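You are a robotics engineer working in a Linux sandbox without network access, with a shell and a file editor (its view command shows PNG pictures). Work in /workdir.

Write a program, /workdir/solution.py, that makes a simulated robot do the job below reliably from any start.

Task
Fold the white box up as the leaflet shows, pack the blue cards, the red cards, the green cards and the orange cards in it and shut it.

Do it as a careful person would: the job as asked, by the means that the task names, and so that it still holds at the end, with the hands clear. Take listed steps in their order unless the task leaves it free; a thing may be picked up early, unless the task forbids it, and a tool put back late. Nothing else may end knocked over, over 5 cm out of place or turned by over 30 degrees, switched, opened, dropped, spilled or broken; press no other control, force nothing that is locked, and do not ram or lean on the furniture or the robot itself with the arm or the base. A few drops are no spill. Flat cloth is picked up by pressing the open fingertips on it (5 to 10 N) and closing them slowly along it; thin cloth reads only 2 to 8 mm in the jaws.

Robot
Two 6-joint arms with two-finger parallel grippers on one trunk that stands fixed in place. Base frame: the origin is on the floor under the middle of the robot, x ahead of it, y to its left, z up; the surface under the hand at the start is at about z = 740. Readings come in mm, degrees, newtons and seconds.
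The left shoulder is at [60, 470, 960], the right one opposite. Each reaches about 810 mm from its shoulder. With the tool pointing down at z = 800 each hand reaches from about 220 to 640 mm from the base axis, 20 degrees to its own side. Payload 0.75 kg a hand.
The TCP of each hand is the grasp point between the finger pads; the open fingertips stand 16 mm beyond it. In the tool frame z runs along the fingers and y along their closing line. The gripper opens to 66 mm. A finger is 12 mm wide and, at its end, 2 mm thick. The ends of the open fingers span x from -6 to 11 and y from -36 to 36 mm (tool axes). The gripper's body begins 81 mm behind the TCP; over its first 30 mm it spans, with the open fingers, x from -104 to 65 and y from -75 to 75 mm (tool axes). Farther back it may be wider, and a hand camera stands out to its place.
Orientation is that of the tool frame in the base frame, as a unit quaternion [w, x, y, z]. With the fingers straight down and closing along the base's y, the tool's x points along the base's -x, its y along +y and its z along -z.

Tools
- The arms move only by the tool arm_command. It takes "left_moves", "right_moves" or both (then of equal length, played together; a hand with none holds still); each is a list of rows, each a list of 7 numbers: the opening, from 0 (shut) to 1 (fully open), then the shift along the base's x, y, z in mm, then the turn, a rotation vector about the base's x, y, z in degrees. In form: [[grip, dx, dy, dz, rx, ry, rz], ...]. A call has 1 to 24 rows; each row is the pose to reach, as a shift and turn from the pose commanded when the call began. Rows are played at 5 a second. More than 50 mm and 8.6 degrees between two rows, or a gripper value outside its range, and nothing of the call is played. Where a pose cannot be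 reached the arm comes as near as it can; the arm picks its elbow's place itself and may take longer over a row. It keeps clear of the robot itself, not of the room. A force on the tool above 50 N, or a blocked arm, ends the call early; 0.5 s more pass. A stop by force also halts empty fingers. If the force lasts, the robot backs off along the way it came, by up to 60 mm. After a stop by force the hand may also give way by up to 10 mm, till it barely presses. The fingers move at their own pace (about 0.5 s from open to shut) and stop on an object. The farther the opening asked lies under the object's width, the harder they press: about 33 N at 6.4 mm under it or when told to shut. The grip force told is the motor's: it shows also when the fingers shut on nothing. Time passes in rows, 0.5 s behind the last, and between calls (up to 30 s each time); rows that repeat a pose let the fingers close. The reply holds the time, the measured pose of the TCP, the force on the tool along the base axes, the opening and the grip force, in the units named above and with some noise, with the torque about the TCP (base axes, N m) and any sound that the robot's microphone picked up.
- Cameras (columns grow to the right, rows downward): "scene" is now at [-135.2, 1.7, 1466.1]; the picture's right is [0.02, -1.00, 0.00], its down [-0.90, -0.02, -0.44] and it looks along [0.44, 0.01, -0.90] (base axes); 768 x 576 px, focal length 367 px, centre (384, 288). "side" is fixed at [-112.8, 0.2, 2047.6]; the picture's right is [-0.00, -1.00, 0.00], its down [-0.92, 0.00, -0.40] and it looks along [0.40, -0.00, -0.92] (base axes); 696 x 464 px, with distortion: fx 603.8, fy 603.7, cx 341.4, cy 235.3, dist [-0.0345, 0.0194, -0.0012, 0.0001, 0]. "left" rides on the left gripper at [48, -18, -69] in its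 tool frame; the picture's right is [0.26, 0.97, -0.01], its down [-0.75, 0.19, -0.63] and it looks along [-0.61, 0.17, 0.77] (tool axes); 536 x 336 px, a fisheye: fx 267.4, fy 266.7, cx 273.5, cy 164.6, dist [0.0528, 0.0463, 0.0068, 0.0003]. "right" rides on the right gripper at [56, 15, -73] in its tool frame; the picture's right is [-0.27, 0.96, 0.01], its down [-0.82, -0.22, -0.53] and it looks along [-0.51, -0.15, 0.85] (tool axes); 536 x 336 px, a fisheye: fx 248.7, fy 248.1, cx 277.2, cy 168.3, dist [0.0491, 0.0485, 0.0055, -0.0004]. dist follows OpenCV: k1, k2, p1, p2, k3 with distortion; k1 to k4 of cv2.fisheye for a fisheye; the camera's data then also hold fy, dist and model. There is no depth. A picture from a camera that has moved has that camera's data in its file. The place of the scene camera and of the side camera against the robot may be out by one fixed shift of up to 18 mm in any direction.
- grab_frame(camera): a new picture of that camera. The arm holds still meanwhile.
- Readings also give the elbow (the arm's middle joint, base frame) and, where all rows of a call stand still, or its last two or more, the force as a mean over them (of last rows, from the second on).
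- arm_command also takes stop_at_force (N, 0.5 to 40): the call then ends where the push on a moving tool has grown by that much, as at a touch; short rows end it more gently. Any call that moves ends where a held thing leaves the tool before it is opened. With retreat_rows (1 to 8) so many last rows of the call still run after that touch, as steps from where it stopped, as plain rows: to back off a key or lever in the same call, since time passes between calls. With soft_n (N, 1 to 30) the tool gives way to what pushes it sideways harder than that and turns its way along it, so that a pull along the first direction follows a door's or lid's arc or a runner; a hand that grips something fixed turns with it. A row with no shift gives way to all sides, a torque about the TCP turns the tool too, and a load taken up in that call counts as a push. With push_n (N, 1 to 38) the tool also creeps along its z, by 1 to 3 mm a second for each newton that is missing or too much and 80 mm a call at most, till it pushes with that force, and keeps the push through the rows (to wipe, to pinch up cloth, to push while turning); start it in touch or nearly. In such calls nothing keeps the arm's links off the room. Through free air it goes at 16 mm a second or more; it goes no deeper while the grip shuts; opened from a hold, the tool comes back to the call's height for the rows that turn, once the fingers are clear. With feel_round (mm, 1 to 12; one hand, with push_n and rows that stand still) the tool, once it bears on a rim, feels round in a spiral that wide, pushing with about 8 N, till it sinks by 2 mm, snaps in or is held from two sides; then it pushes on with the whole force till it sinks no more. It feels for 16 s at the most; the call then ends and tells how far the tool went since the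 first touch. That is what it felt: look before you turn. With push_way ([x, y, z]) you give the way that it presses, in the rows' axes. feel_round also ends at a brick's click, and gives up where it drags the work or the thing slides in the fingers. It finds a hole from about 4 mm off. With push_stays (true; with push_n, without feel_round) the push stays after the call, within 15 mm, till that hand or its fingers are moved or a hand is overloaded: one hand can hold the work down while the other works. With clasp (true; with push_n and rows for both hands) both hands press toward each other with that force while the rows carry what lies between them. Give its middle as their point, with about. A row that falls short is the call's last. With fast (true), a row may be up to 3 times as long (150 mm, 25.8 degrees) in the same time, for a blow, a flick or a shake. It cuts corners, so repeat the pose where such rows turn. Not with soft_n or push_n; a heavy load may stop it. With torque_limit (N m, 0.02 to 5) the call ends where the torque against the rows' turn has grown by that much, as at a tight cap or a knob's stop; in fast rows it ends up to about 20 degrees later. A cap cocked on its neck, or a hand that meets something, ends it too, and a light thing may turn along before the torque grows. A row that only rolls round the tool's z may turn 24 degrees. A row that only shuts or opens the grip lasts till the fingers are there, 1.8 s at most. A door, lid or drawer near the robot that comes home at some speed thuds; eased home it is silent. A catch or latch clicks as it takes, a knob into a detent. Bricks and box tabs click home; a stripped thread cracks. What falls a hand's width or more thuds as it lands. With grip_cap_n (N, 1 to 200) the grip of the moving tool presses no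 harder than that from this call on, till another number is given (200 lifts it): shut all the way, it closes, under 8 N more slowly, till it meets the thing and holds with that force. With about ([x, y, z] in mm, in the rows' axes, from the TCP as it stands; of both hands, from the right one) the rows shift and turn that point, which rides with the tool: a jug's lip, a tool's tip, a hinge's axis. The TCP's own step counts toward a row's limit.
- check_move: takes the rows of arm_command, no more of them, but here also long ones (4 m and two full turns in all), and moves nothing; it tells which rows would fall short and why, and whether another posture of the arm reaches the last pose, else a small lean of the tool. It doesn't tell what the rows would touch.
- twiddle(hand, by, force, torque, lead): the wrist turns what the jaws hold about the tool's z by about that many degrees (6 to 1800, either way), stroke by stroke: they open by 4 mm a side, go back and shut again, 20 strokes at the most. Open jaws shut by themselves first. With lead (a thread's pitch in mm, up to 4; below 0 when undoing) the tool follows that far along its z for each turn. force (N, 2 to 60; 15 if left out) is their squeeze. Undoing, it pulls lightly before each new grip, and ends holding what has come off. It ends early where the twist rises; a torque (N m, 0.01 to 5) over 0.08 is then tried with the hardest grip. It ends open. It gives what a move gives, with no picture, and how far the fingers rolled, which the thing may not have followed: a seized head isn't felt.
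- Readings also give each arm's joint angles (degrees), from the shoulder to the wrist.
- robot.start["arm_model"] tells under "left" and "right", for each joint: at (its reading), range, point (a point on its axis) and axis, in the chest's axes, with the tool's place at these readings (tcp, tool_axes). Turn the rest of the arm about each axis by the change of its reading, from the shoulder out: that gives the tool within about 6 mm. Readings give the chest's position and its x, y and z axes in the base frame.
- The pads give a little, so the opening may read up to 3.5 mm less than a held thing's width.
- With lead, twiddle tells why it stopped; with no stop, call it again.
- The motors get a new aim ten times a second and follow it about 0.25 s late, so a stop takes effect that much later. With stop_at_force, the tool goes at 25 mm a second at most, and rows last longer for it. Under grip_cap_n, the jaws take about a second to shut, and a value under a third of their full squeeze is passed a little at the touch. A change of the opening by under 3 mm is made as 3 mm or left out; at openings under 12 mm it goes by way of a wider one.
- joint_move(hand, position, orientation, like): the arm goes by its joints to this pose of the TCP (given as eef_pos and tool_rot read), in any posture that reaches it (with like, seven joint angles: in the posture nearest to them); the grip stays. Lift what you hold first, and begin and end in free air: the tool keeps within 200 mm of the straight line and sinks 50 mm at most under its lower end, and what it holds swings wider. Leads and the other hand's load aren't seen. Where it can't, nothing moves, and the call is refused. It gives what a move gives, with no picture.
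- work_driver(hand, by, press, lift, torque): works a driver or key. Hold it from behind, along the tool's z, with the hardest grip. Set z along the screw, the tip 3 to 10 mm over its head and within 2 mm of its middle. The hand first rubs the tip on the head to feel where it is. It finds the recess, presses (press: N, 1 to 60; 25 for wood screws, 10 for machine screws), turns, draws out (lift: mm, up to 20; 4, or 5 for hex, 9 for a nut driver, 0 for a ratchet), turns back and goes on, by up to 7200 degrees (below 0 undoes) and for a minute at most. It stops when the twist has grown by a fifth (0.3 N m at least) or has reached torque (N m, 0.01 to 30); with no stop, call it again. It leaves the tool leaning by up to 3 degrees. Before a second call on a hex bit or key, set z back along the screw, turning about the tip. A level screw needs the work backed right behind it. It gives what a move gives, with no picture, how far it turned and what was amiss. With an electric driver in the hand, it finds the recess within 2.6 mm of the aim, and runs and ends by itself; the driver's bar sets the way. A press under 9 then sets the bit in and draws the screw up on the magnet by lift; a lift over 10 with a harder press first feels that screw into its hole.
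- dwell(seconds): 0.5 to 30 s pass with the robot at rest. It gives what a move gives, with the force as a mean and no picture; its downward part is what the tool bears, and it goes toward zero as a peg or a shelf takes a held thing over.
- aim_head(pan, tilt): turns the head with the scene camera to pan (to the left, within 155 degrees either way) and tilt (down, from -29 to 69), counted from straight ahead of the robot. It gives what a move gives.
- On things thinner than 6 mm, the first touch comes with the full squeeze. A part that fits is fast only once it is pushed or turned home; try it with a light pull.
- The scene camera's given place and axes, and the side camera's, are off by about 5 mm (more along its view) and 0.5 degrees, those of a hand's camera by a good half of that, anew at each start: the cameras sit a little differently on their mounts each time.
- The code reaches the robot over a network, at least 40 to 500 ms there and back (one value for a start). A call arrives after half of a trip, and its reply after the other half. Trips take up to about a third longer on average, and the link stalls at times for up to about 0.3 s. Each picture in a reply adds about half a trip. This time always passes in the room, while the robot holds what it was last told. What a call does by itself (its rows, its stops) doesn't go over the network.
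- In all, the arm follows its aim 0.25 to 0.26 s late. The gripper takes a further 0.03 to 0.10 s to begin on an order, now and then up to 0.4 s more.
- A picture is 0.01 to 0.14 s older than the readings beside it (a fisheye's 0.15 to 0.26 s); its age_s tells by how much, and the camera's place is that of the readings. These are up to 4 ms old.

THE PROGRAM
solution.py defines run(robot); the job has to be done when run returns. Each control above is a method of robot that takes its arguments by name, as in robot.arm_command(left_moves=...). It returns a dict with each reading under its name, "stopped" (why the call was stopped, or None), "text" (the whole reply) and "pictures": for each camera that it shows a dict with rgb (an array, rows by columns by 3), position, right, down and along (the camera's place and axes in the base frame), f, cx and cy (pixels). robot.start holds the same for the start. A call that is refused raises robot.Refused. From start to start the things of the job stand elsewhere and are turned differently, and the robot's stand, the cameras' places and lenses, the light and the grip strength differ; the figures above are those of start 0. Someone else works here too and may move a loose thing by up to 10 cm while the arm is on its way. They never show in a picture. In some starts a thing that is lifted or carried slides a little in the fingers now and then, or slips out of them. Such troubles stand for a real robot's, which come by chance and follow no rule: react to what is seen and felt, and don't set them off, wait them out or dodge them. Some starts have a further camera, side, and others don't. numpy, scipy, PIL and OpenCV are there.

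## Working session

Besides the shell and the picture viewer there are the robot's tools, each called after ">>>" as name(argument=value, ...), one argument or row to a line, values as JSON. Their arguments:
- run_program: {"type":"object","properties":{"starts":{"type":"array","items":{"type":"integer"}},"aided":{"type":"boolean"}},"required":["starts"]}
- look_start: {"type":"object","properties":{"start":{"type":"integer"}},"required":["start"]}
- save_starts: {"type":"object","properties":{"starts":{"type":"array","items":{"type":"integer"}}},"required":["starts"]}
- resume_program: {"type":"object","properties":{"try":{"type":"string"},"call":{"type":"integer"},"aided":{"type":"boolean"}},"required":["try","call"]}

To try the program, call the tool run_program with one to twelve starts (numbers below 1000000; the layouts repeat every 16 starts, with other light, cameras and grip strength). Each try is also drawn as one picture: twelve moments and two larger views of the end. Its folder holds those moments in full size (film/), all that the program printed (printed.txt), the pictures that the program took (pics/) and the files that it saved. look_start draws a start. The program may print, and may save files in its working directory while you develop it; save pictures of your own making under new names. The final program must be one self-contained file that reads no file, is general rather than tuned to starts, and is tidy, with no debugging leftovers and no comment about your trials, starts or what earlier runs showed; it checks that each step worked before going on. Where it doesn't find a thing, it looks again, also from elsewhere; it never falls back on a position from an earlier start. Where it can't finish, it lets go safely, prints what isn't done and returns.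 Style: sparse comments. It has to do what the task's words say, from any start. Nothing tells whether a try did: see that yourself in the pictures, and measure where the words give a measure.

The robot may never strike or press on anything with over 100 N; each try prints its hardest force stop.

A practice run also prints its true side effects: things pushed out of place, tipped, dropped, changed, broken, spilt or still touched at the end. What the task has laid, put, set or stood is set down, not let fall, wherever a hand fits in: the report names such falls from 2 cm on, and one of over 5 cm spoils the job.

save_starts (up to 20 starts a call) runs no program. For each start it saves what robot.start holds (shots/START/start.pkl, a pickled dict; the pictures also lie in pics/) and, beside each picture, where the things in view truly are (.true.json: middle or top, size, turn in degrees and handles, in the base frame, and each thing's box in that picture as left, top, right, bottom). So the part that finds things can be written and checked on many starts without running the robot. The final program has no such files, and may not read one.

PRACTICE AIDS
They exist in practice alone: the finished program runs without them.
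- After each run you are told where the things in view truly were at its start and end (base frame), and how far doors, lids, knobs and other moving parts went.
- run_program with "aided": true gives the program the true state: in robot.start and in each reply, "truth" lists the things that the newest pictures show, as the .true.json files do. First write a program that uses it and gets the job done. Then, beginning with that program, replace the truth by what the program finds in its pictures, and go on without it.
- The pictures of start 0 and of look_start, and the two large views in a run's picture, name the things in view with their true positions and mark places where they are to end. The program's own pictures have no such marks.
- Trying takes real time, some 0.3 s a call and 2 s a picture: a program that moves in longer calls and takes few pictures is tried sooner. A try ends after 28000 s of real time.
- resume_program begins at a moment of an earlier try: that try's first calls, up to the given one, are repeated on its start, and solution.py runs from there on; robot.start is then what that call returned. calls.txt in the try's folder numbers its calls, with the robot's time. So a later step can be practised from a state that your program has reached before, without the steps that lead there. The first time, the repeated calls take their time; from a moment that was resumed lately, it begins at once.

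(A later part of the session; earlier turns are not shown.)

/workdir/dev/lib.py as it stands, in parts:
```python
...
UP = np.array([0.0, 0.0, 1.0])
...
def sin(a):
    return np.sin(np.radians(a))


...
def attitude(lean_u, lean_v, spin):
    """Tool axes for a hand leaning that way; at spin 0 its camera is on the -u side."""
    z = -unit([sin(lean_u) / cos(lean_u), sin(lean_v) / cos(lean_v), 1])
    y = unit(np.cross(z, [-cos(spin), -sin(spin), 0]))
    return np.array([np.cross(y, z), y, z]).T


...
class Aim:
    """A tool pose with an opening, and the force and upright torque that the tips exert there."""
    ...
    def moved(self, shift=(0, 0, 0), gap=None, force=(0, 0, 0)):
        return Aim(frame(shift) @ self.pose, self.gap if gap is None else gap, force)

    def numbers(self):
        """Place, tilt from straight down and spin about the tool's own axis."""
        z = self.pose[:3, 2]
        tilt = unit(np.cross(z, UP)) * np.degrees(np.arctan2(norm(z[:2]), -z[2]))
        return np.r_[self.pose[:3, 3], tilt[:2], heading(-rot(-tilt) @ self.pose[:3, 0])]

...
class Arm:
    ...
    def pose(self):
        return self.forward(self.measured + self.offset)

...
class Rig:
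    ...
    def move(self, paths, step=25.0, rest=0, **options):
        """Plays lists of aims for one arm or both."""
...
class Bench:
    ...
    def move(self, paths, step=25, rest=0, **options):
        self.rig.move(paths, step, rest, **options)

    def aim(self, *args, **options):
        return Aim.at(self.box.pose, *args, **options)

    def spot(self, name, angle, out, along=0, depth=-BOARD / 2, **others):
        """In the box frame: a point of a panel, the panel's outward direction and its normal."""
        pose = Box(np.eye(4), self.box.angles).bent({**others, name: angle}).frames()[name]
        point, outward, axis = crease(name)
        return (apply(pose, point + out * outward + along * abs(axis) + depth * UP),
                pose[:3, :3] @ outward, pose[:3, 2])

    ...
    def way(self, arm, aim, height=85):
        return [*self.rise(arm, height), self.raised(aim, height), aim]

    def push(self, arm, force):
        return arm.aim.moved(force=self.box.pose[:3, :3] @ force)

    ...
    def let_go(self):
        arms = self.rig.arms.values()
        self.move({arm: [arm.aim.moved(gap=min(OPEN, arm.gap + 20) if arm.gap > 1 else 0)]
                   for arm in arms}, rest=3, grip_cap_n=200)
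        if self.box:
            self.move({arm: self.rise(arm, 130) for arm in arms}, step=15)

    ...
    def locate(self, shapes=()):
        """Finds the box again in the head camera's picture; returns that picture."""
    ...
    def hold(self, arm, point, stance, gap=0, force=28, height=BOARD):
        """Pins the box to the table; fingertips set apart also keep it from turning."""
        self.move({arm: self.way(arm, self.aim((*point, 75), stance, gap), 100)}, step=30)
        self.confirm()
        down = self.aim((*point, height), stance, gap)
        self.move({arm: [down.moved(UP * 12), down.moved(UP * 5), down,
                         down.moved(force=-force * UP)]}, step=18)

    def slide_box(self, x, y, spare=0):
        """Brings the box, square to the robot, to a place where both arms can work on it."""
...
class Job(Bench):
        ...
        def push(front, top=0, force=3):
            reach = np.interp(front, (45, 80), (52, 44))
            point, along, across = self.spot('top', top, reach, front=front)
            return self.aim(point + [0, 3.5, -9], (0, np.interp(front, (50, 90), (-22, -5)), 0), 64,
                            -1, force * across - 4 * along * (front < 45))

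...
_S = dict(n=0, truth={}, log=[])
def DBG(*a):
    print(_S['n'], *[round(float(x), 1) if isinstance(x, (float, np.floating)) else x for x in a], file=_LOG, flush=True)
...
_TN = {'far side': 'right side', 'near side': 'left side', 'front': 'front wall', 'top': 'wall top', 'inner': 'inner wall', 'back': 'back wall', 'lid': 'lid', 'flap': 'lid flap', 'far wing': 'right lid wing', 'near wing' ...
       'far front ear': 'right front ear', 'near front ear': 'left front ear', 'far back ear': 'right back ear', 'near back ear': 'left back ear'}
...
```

```bash
cd /workdir; cat tr; cat dev/hook.py | head -120; cat dev/all.py
```

```text
#!/usr/bin/env python3
# ./tr RUN_start ckpt a b : both tips in that checkpoint's box frame for calls a..b
import sys; sys.path.insert(0,'/workdir/dev')
from t7 import *
d=sorted(glob.glob(f'runs/{sys.argv[1]}'))[0]
L,K=pickle.load(open(d+'/log.pkl','rb'))
n,st=pickle.load(open(d+f'/ck_{sys.argv[2]}.pkl','rb')); job=lib._unpack(st,{'spy':None})
Bi=inv(job.box.pose)
for n,name,kw,r in L:
    if int(sys.argv[3])<=n<=int(sys.argv[4]) and name!='grab_frame':
        s=''
        for a in (job.front_arm,job.lid_arm):
            a.read(r); s+=' %s%s g%.0f F%s'%(a.hand[0].upper() if a.hand+'_moves' in kw else a.hand[0],lib._I(apply(Bi@a.pose,TIP)),a.gap,lib._I(Bi[:3,:3]@r[a.hand+'_ft_force']))
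        lib._S['truth'].update({x['name']:x for x in r.get('truth',[])})
        print(n,s,lib.TRUTH())


import pickle, base64, zlib, traceback
np.set_printoptions(precision=1, suppress=True, linewidth=220)
_LOG = open('log.txt', 'w')
_S = dict(n=0, truth={}, log=[])
def DBG(*a):
    print(_S['n'], *[round(float(x), 1) if isinstance(x, (float, np.floating)) else x for x in a], file=_LOG, flush=True)
_SHORT = lambda n: n.replace('white box ', '').replace('right ', 'R').replace('left ', 'L').replace('front ear', 'fe').replace('back ear', 'be').replace('lid wing', 'wing').replace(' wall', '').replace('wall ', '').replace('lid flap', 'flap')
def TRUTH():
    t = _S['truth']
    if 'white box' not in t: return ''
    b = t['white box']
    now = np.r_[b['centre'], b['yaw'], b['tilt']]; moved = abs(now - _LAST.get('@', 0)).max() > 1.5
    if moved: _LAST['@'] = now
    return '| ' + (_I(now) + ' ') * int(moved) + ' '.join('%s=%.0f' % (_SHORT(k), v['now']) for k, v in sorted(t.items()) if 'now' in v and _changed(k, v['now']))
def SHOW(job, tag, arm, finger=0):
    Bi = inv(job.box.pose); tip = TIP + [0, finger * np.sign(np.linalg.det(Bi)) * arm.gap / 2, 0]
    a, b = apply(Bi @ arm.aim.pose, tip), apply(Bi @ arm.pose, tip)
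    DBG(tag, _I(b), 'd' + _I(b - a), 'F' + _I(Bi[:3, :3] @ _S['r'][arm.hand + '_ft_force']), 'g%.1f' % arm.gap, TRUTH())
class _Spy:
    def __init__(s, robot): s._r = robot; s.Refused = robot.Refused; s.start = robot.start; s._see(robot.start)
    def _see(s, r):
        if 'truth' in r: _S['truth'].update({x['name']: x for x in r['truth']})
        if 'left_eef_pos' in r: _S['r'] = r
    def __getattr__(s, name):
        f = getattr(s._r, name)
        def g(**kw):
            r = f(**kw); _S['n'] += 1; s._see(r)
            for p in r['pictures'].values(): p['n'] = _S['n']
            _S['log'].append((_S['n'], name, kw, r))
            ex = [l[:260] for l in r['text'].split('\n') if not l.startswith(('left_', 'right_', 'chest', 'head pan', 'time:', 'left joints', 'right joints', 'taken', 'every row', 'stops so far', 'stopped in'))]
            if ex or r['stopped']: DBG('  !!', (r['stopped'] or '')[:90], ex)
            return r
        return g
_KEEP = []
def KEEP(tag, **kw): _KEEP.append((_S['n'], tag, pickle.loads(pickle.dumps(_pack({**kw, 'truth': _S['truth']}, {})))))
def _pack(o, memo):
    if type(o).__name__ in globals() and type(o) is globals()[type(o).__name__] and hasattr(o, '__dict__'):
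        if isinstance(o, _Spy): return ('@spy',)
        if isinstance(o, View): return ('@view', o.data.get('n'), o.pose, o.pivot, o.doubt)
        if id(o) in memo: return ('@ref', id(o))
        memo[id(o)] = 1
        return ('@obj', id(o), type(o).__name__, _pack(o.__dict__, memo))
    if isinstance(o, dict): return {k: _pack(v, memo) for k, v in o.items()}
    if isinstance(o, list): return [_pack(v, memo) for v in o]
    return o
def _unpack(o, memo):
    if isinstance(o, tuple) and o and isinstance(o[0], str) and o[0][0] == '@':
        if o[0] == '@spy': return memo['spy']
        if o[0] == '@ref': return memo[o[1]]
        if o[0] == '@view':
            if 'pics' not in memo: return None
            v = View(memo['pics'][o[1]]); v.pose, v.pivot, v.doubt = o[2:]; return v
        x = memo[o[1]] = object.__new__(globals()[o[2]]); x.__dict__.update(_unpack(o[3], memo)); return x
    if isinstance(o, dict): return {k: _unpack(v, memo) for k, v in o.items()}
    if isinstance(o, list): return [_unpack(v, memo) for v in o]
    return o
def SLUG(n): return n.replace('folding the ', '').replace('packing the ', '').replace(' cards', '').split(' the ')[0].replace(' ', '')
def CKPT(job, name):
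    name = SLUG(name)
    DBG('== CKPT', name, 't=%d' % _S['r']['time'], TRUTH())
    pickle.dump((_S['n'], _pack(job, {})), open('ck_%s.pkl' % name, 'wb'))
def PIC(job, *cams):
    for c in cams: KEEP('pic', view=job.rig.view(c if isinstance(c, str) else c.hand), box=job.box)
    pass
Aim.twist = 0
def run(robot):
    spy = _Spy(robot)
    try:
        if RESUME:
            _S['n'], st = pickle.loads(zlib.decompress(base64.b64decode(RESUME[1])))
            job = _unpack(st, {'spy': spy})
        else: job = Job(spy)
        main(job, RESUME and RESUME[0])
    except Exception:
        DBG(' '.join(l.strip() for l in traceback.format_exc().split('\n') if '^^' not in l).replace('File "solution.py",', '')[-500:]); print('EXC')
    finally:
        pickle.dump((_S['log'], _KEEP), open('log.pkl', 'wb'))
_TN = {'far side': 'right side', 'near side': 'left side', 'front': 'front wall', 'top': 'wall top', 'inner': 'inner wall', 'back': 'back wall', 'lid': 'lid', 'flap': 'lid flap', 'far wing': 'right lid wing', 'near wing': 'left lid wing',
       'far front ear': 'right front ear', 'near front ear': 'left front ear', 'far back ear': 'right back ear', 'near back ear': 'left back ear'}
def TANG(job):
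    sw = (lambda n: n) if np.linalg.det(job.box.pose) > 0 else (lambda n: n.replace('right', '#').replace('left', 'right').replace('#', 'left'))
    return {k: _S['truth']['white box ' + sw(v)] for k, v in _TN.items() if 'white box ' + sw(v) in _S['truth']}
def TPOSE(job):
    t = _S['truth']['white box']
    return frame([*t['centre'][:2], 0], rot(UP * wrap(t['yaw'], 180)))
def CHEAT(job, cam='scene'):
    PIC(job, cam); now = TPOSE(job)
    if not hasattr(job, '_t0'): job._t0 = inv(now) @ job.box.pose
    job.box = Box(now @ job._t0, {**job.box.angles, **{k: v['now'] for k, v in TANG(job).items()}})
_LAST = {}
def _changed(k, v):
    if abs(_LAST.get(k, 0) - v) < 1.5: return False
    _LAST[k] = v; return True
def _I(v): return '(' + ' '.join('%d' % round(x) for x in v) + ')'
def ERR(job):
    if 'white box' not in _S['truth']: return ' '.join('%s=%d' % (''.join(w[0] for w in k.split()) if ' ' in k else k, v) for k, v in job.box.angles.items() if _changed('v' + k, v / 3))
    T = TPOSE(job); d = np.r_[job.box.pose[:2, 3] - T[:2, 3], 0]
    if not hasattr(job, '_d0'): job._d0 = d
    bad = ['%s%+d' % (''.join(w[0] for w in k.split()) if ' ' in k else k, job.box.angles[k] - v['now']) for k, v in TANG(job).items() if abs(job.box.angles[k] - v['now']) > 6]
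    return 'err %.1f %.1f y%.1f ' % (*(d - job._d0)[:2], wrap(heading(job.box.pose[:, 0]) - heading(T[:, 0]))) + ' '.join(bad) + TRUTH()
def PERR(job, c, p):
    t = _S['truth'].get(c + ' cards')
    if not t: return '%s%s s%.1f' % (c[0], _I([*p.place[:2], heading(p.pose[:, 0])]), p.score)
    size = sorted(t['size']); yaw = t['yaw'] + 90 * (t['size'][1] > t['size'][0])
    return '%s%s s%.1f' % (c[0], _I([*(p.place - job._d0 - t['centre'])[:2], wrap(heading(p.pose[:, 0]) - yaw, 180), p.size[1] - size[1]]), p.score)
def main(job, resumed):
    steps = job.steps(); names = [SLUG(s[0]) for s in steps]
    for s in steps[names.index(resumed) + 1 if resumed else 0:]:
        job.insist(*s, tries=TRIES)
        if SLUG(s[0]) == UNTIL: return
    job.park(); DBG('DONE'); print('DONE')
```

```bash
cd /workdir && ./build all && (timeout 200 ./dry | tail -15; timeout 300 ./smoke | tail -8)
```

```text
41 ['r'] nearside fold_flap:16>pry:23 {'hands': 14}
42 ['r'] nearside fold_flap:16>pry:23 {'hands': 16}
164 ['l', 'r'] locking lock_front:6>flatten:9>work_against:8 {'hands': 17}
165 ['r'] locking lock_front:6>flatten:14 {'hands': 17}
231 ['r'] nearwing fold_flap:14>hold:5 {'lim': 7}
233 ['l', 'r'] nearwing fold_flap:16>pry:16 {'lim': 7, 'hands': 17}
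234 ['l'] nearwing fold_flap:16>pry:23 {'hands': 13}
235 ['l'] nearwing fold_flap:16>pry:23 {'hands': 12}
236 ['l'] nearwing fold_flap:16>pry:23 {'hands': 12}
237 ['l', 'r'] nearwing fold_flap:16>pry:36 {'lim': 7}
242 ['r'] nearwing fold_flap:24>withdraw:3 {'lim': 7}
DONE
dry ok: 353 moves, 912 s
538 tuck (-74 -305 223) d(-74 -238 135) F(-1 0 -2) g66.0 | 
539 in (-74 -305 223) d(-74 -236 166) F(-1 0 -2) g66.0 | 
543 look [12, -70] err 0.6 -0.3 y-0.2 fs+83 ns+62 back+86 lid+80 flap+95 nbe+68| 
547 shut (-74 -305 223) d(-74 -251 168) F(-1 0 -2) g66.0 | 
555 look [77, -47, -57] err 0.8 0.0 y0.1 fs+83 ns+62 flap+48 nbe+68| 
555 AGAIN shutting the lid
556 DONE
```

```bash
cd /workdir && cat > dev/e30.py <<'EOF'
def trial(job, stance, N, follow, down=6, place=-55, gap=58, limit=13):
    name='far side'; arm,holder=job.front_arm,job.lid_arm; width=49.2
    ang=lambda h: np.degrees(np.arcsin(min(1, h / width)))
    edge=lambda h: job.spot(name, ang(h), width, place)
    start,out,_=edge(0)
    finger = np.sign(attitude(*stance)[:, 1] @ out); th=lambda: _S['truth']['white box right side']['now']
    on=lambda p,g,force=(0,0,0),a=0: job.aim(p,(stance[0]-a,*stance[1:]),g,finger,force)
    low=lambda off,force=(0,0,0): on(start + off * out, gap + off, force)
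    job.move({arm: job.way(arm, low(7).moved(10 * UP), 25)})
    job.move({arm: [low(7, -4 * UP), *(low(0, -down * UP - n * out) for n in (4, N))],
              holder: [holder.aim] * 5 + [job.push(holder, max(0,N - 6) * out - 30 * UP)]}, step=3)
    first=job.tip(arm,finger); risen=0; log=[]
    for lift in np.arange(-1,14,1.0):
        point, along, across = edge(max(0, risen) + 4)
        job.move({arm: [on(point, gap, lift * across - N * along, follow*ang(max(0,risen)))]}, 3)
        tip=job.tip(arm,finger); risen=tip[2]-first[2]
        if (first-tip)@out>14: break
        F=job.box.pose[:3,:3].T@arm.force
        log.append('%d/%d/%d/l%d/h%.1f'%(th(),-F[0],F[2],Aim(arm.pose,0).numbers()[4],risen-width*sin(th())))
        if th()>limit:
            log.append('OK'); job.move({arm:[low(0,-N*out),low(7)]},3); break
    DBG('T',stance,N,follow,'z%.1f'%first[2],*log[-7:])
    job.move({arm:[low(7).moved(25*UP),low(7).moved(25*UP+12*out)],holder:[job.push(holder,-28*UP)]},8)
    job.locate(); DBG('rest',th())
def main(job, resumed):
    job.hold(job.lid_arm,(-45,-35),(-15,30,30))
    for a in [((6,-24,90),22,0),((6,-24,90),8,1),((6,-24,90),14,1),((6,-24,90),22,1),((6,-24,90),22,0),((6,-24,90),22,1,6,-55,58,25)]:
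        try: trial(job,*a)
        except Trouble as t: DBG('TROUBLE',a,t); job.let_go(); job.locate(); job.hold(job.lid_arm,(-45,-35),(-15,30,30))
    DBG('DONE')
EOF
./build e30 071_start54:laying
```

```text
resume runs/071_start54 call 83
```

>>> resume_program(
  try="071_start54",
  call=83,
  aided=true,
)

```text
start 54: the program ran to its end; ended at 278 s after 84 calls; force stops 0; side effects: cardbox is still touched; picture: runs/076_start54/film.png
truly, at the start (base frame, mm): white box middle [486.0, -121.0, 745.0], turned 8.0 degrees; blue cards middle [617.0, -347.0, 754.0], turned 105.0 degrees; white box inside top [485.0, -119.0, 747.0], turned 8.0 degrees; red cards middle [426.0, -471.0, 754.0], turned 65.0 degrees; green cards middle [419.0, 417.0, 754.0], turned -64.0 degrees; orange cards middle [379.0, 284.0, 754.0], turned 67.0 degrees; white box left lid wing middle [338.0, 72.0, 745.0], turned to 0.0 degrees (shut 90.0, open 0.0); white box left front ear middle [370.0, -245.0, 745.0], turned to -0.0 degrees (shut 90.0, open 0.0); white box lid flap middle [445.0, 181.0, 745.0], turned to 0.0 degrees (shut 90.0, open 0.0); white box left side middle [356.0, -138.0, 745.0], turned to 0.0 degrees (shut 90.0, open 0.0); white box lid middle [458.0, 85.0, 745.0], turned to 0.0 degrees (shut 90.0, open 0.0); white box left back ear middle [342.0, -33.0, 745.0], turned to 0.0 degrees (shut 90.0, open 0.0); white box front wall middle [500.0, -226.0, 745.0], turned to -0.0 degrees (shut 90.0, open 0.0); white box wall top middle [504.0, -254.0, 745.0], turned to -0.0 degrees (shut 90.0, open 0.0); white box back wall middle [471.0, -15.0, 745.0], turned to -0.0 degrees (shut 90.0, open 0.0); white box inner wall middle [507.0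, -281.0, 745.0], turned to -0.0 degrees (shut 90.0, open 0.0)
truly, at the end (base frame, mm): white box middle [393.0, -76.0, 745.0], turned -8.0 degrees; blue cards middle [575.0, -378.0, 754.0], turned 179.0 degrees; white box inside top [393.0, -74.0, 747.0], turned -8.0 degrees; red cards middle [426.0, -471.0, 754.0], turned 65.0 degrees; green cards middle [419.0, 417.0, 754.0], turned -64.0 degrees; orange cards middle [532.0, 348.0, 754.0], turned -1.0 degrees; white box right front ear middle [508.0, -200.0, 745.0], turned to 0.1 degrees (shut 90.0, open 0.0); white box right side middle [523.0, -94.0, 745.0], turned to 0.0 degrees (shut 90.0, open 0.0); white box front wall middle [379.0, -181.0, 745.0], turned to 0.1 degrees (shut 90.0, open 0.0); white box wall top middle [375.0, -209.0, 745.0], turned to -0.0 degrees (shut 90.0, open 0.0); white box left side middle [263.0, -59.0, 745.0], turned to 0.1 degrees (shut 90.0, open 0.0); white box back wall middle [407.0, 29.0, 745.0], turned to 0.0 degrees (shut 90.0, open 0.0); white box inner wall middle [371.0, -236.0, 745.0], turned to -0.0 degrees (shut 90.0, open 0.0); white box left front ear middle [249.0, -165.0, 745.0], turned to 0.1 degrees (shut 90.0, open 0.0); white box right back ear middle [537.0, 11.0, 746.0], turned to 0.8 degrees (shut 90.0, open 0.0); white box left back ear middle [277.0, 46.0, 746.0], turned to 0.7 degrees (shut 90.0, open 0.0)
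truly, parts that move: white box left lid wing turns from 90 (shut) to 0 (open) degrees: 0 at the start, 0 to 0 on the way, -0 at the end; white box left front ear turns from 90 (shut) to 0 (open) degrees: -0 at the start, -0 to 0.1 on the way, 0.1 at the end; white box lid flap turns from 90 (shut) to 0 (open) degrees: 0 at the start, 0 to 0 on the way, -0 at the end; white box left side turns from 90 (shut) to 0 (open) degrees: 0 at the start, 0 to 0.1 on the way, 0.1 at the end; white box lid turns from 90 (shut) to 0 (open) degrees: 0 at the start, 0 to 0 on the way, 0 at the end; white box left back ear turns from 90 (shut) to 0 (open) degrees: 0 at the start, 0 to 1.3 on the way, 0.7 at the end; white box front wall turns from 90 (shut) to 0 (open) degrees: -0 at the start, -0 to 0.9 on the way, 0.1 at the end; white box wall top turns from 90 (shut) to 0 (open) degrees: -0 at the start, -0 to -0 on the way, -0 at the end
```

```bash
cd /workdir && W=260 ./lg
```

```text
## runs/076_start54 12:16
99 T (6, -24, 90) 22 0 z2.9 0/18/3/l7/h-0.2 0/23/4/l7/h-0.1 1/21/4/l7/h-0.3 3/20/4/l7/h-0.2 5/21/3/l7/h-0.5 8/24/4/l7/h-0.3 6/13/0/l7/h6.5
101 rest 0.0
107 T (6, -24, 90) 8 1 z2.5 2/13/4/l5/h-0.1 5/17/4/l3/h0.1 7/17/5/l0/h0.1
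109 rest 0.2
118 T (6, -24, 90) 14 1 z2.7 1/15/4/l5/h-0.4 4/22/3/l5/h-0.4 6/21/3/l2/h-0.6 7/21/3/l0/h-0.5 9/20/4/l0/h-0.5 11/20/4/l-1/h0.4
120 rest -0.0
134 T (6, -24, 90) 22 1 z2.7 0/17/1/l7/h0.2 0/11/1/l7/h0.0 1/23/3/l6/h-0.2 2/23/4/l6/h-0.2 4/21/4/l5/h-0.3 6/22/4/l3/h-0.2 7/21/4/l1/h-0.3
136 rest 0.0
149 T (6, -24, 90) 22 0 z2.7 0/22/2/l6/h-0.0 0/22/4/l6/h-0.1 0/19/5/l6/h-0.0 2/18/3/l6/h-0.2 3/18/3/l6/h-0.1 6/18/3/l6/h-0.0 8/21/4/l6/h-0.0
151 rest 0.0
165 T (6, -24, 90) 22 1 z2.4 0/23/3/l5/h-0.0 0/21/5/l5/h-0.1 1/18/3/l5/h0.2 4/22/3/l4/h-0.0 7/21/4/l1/h-0.0 8/23/4/l0/h-0.0 9/22/3/l-2/h-0.1
167 rest 0.0
167 DONE
```

```bash
cd /workdir && cat > dev/e30.py <<'EOF'
def trial(job, name, stance, N, place, down=6, gap=58, limit=12):
    arm,holder=job.front_arm,job.lid_arm; width=49.2
    ang=lambda h: np.degrees(np.arcsin(min(1, h / width)))
    edge=lambda h: job.spot(name, ang(h), width, place)
    start,out,_=edge(0)
    finger = np.sign(attitude(*stance)[:, 1] @ out); th=lambda: 0 if 'DRY' in globals() else _S['truth']['white box '+_TN[name]]['now']
    on=lambda p,g,force=(0,0,0): job.aim(p,stance,g,finger,force)
    low=lambda off,force=(0,0,0): on(start + off * out, gap + off, force)
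    job.move({arm: job.way(arm, low(7).moved(10 * UP), 25)})
    job.move({arm: [low(7, -4 * UP), *(low(0, -down * UP - n * out) for n in (min(4,N), N))],
              holder: [holder.aim] * 5 + [job.push(holder, max(0,N - 6) * out - 30 * UP)]}, step=3)
    first=job.tip(arm,finger); risen=0; log=[]
    for lift in np.arange(0,14,1.0):
        point, along, across = edge(max(0, risen) + 4)
        job.move({arm: [on(point, gap, lift * across - N * along)]}, 3)
        tip=job.tip(arm,finger); risen=tip[2]-first[2]
        if (first-tip)@out>10: break
        F=job.box.pose[:3,:3].T@arm.force
        log.append('%d/%d,%d,%d'%(th(),-F@out,F[1],F[2]))
        if th()>limit or risen>16:
            log.append('OK'); job.move({arm:[low(0,-N*out),low(7)]},3); break
    DBG('T',name,stance,N,'z%.1f'%first[2],np.int32(Aim(arm.pose,0).numbers()[3:]),*log[-7:])
    job.move({arm:[low(7).moved(25*UP),low(7).moved(25*UP+12*out)],holder:[job.push(holder,-28*UP)]},8)
    job.locate()
def main(job, resumed):
    job.slide_box(410,-125)
    for held,tests in [(((-80,-60),(-5,42,30)),[('far side',s,n,-68) for s,n in [((6,-24,90),12),((6,-24,100),12),((6,-24,80),12),((6,-24,90),3),((6,-14,90),12),((6,-8,90),12),((6,-4,90),12),((6,-4,90),4),((6,-24,90),12)]])]:
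        job.hold(job.lid_arm,*held)
        for a in tests:
            try: trial(job,*a)
            except Trouble as t: DBG('TROUBLE',a,t); job.let_go(); job.locate(); job.hold(job.lid_arm,*held)
    DBG('DONE')
EOF
./build e30 071_start54:laying && timeout 200 ./dry | awk '{$1="";print}' | sort | uniq -c | sort -rn | head -30
```

```text
resume runs/071_start54 call 83
     16  ['l', 'r'] {'lim': 4, 'low': 25}
      2  ['r'] {'reach': 579}
      2  ['l', 'r'] {'reach': 579, 'lim': 4, 'low': 25}
      1  ok: 105 moves, 199 s
      1  ['l'] {'lim': 4, 'low': 25}
```

```bash
cd /workdir && sed -i 's/((-80,-60),(-5,42,30))/((-75,-58),(-4,38,30))/' dev/e30.py && ./build e30 071_start54:laying && timeout 200 ./dry | awk '{$1="";print}' | sort | uniq -c | sort -rn | head -30
```

```text
resume runs/071_start54 call 83
     18  ['l', 'r'] {'reach': 584, 'lim': 4}
      2  ['r'] {'reach': 579}
      1  ok: 105 moves, 199 s
      1  ['l'] {'reach': 585}
      1  ['l'] {'reach': 584, 'lim': 4}
```

>>> resume_program(
  try="071_start54",
  call=83,
  aided=true,
)

```text
start 54: the program ran to its end; ended at 313 s after 92 calls; force stops 0; side effects: cardbox is still touched; picture: runs/077_start54/film.png
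truly, at the start (base frame, mm): white box middle [486.0, -121.0, 745.0], turned 8.0 degrees; blue cards middle [617.0, -347.0, 754.0], turned 105.0 degrees; white box inside top [485.0, -119.0, 747.0], turned 8.0 degrees; red cards middle [426.0, -471.0, 754.0], turned 65.0 degrees; green cards middle [419.0, 417.0, 754.0], turned -64.0 degrees; orange cards middle [379.0, 284.0, 754.0], turned 67.0 degrees; white box left lid wing middle [338.0, 72.0, 745.0], turned to 0.0 degrees (shut 90.0, open 0.0); white box left front ear middle [370.0, -245.0, 745.0], turned to -0.0 degrees (shut 90.0, open 0.0); white box lid flap middle [445.0, 181.0, 745.0], turned to 0.0 degrees (shut 90.0, open 0.0); white box left side middle [356.0, -138.0, 745.0], turned to 0.0 degrees (shut 90.0, open 0.0); white box lid middle [458.0, 85.0, 745.0], turned to 0.0 degrees (shut 90.0, open 0.0); white box left back ear middle [342.0, -33.0, 745.0], turned to 0.0 degrees (shut 90.0, open 0.0); white box front wall middle [500.0, -226.0, 745.0], turned to -0.0 degrees (shut 90.0, open 0.0); white box wall top middle [504.0, -254.0, 745.0], turned to -0.0 degrees (shut 90.0, open 0.0); white box back wall middle [471.0, -15.0, 745.0], turned to -0.0 degrees (shut 90.0, open 0.0); white box inner wall middle [507.0, -281.0, 745.0], turned to -0.0 degrees (shut 90.0, open 0.0)
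truly, at the end (base frame, mm): white box middle [408.0, -132.0, 745.0], turned -3.0 degrees; blue cards middle [575.0, -378.0, 754.0], turned 179.0 degrees; white box inside top [408.0, -130.0, 747.0], turned -3.0 degrees; red cards middle [426.0, -471.0, 754.0], turned 65.0 degrees; green cards middle [419.0, 417.0, 754.0], turned -64.0 degrees; orange cards middle [532.0, 348.0, 754.0], turned -1.0 degrees; white box right front ear middle [533.0, -246.0, 745.0], turned to 0.0 degrees (shut 90.0, open 0.0); white box left side middle [277.0, -125.0, 745.0], turned to 0.0 degrees (shut 90.0, open 0.0); white box right side middle [539.0, -139.0, 745.0], turned to 0.1 degrees (shut 90.0, open 0.0); white box left front ear middle [271.0, -232.0, 745.0], turned to 0.0 degrees (shut 90.0, open 0.0); white box front wall middle [402.0, -238.0, 745.0], turned to 0.0 degrees (shut 90.0, open 0.0); white box wall top middle [401.0, -266.0, 745.0], turned to 0.0 degrees (shut 90.0, open 0.0); white box inner wall middle [399.0, -293.0, 745.0], turned to -0.0 degrees (shut 90.0, open 0.0); white box left back ear middle [282.0, -19.0, 746.0], turned to 1.3 degrees (shut 90.0, open 0.0); white box back wall middle [413.0, -26.0, 745.0], turned to 0.0 degrees (shut 90.0, open 0.0); white box right back ear middle [544.0, -33.0, 746.0], turned to 1.2 degrees (shut 90.0, open 0.0)
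truly, parts that move: white box left lid wing turns from 90 (shut) to 0 (open) degrees: 0 at the start, 0 to 0 on the way, -0 at the end; white box left front ear turns from 90 (shut) to 0 (open) degrees: -0 at the start, -0 to -0 on the way, 0 at the end; white box lid flap turns from 90 (shut) to 0 (open) degrees: 0 at the start, 0 to 0 on the way, -0 at the end; white box left side turns from 90 (shut) to 0 (open) degrees: 0 at the start, 0 to 0 on the way, 0 at the end; white box lid turns from 90 (shut) to 0 (open) degrees: 0 at the start, 0 to 1.9 on the way, 0 at the end; white box left back ear turns from 90 (shut) to 0 (open) degrees: 0 at the start, 0 to 1.3 on the way, 1.3 at the end; white box front wall turns from 90 (shut) to 0 (open) degrees: -0 at the start, -0 to 1.4 on the way, 0 at the end; white box wall top turns from 90 (shut) to 0 (open) degrees: -0 at the start, -0 to -0 on the way, 0 at the end
```

```bash
cd /workdir && W=260 ./lg
```

```text
## runs/077_start54 12:22
85 packs b(6 3 1 0) s2.4 r(7 0 0 0) s2.2 g(-11 -4 4 0) s2.3 o(-9 -1 1 0) s1.7
97 look [89, 97, 96] err 0.3 -2.7 y0.9 | (410 -129 745 -1 0) 
106 T far side (6, -24, 90) 12 z2.4 [23  8 89] 0/13,-1,3 0/16,-1,4 0/19,-3,4
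111 T far side (6, -24, 100) 12 z2.8 [ 23   8 100]
119 T far side (6, -24, 80) 12 z2.3 [23  9 80] 0/21,-3,3 0/20,-3,5 0/20,-3,5
129 T far side (6, -24, 90) 3 z2.2 [23  5 88] 0/4,-1,3 0/8,-2,3 0/10,-2,4 0/9,-3,3 0/6,-2,4 OK
138 T far side (6, -14, 90) 12 z1.5 [13  9 90] 0/17,-3,4 0/20,-3,4 0/20,-4,5 0/13,0,4
147 T far side (6, -8, 90) 12 z1.0 [ 6  9 91] 0/17,-2,3 0/15,-2,4 0/17,-3,4 0/19,-4,4
156 T far side (6, -4, 90) 12 z0.3 [ 3  8 90] 0/17,-3,3 0/18,-4,4 0/19,-5,4 0/21,-5,5
165 T far side (6, -4, 90) 4 z0.0 [ 3  6 88] 0/12,-4,3 0/10,-2,5 0/11,-6,3 0/11,-6,2
173 T far side (6, -24, 90) 12 z2.5 [23  7 88] 0/13,0,3 0/12,0,4 0/12,0,4
175 DONE
```

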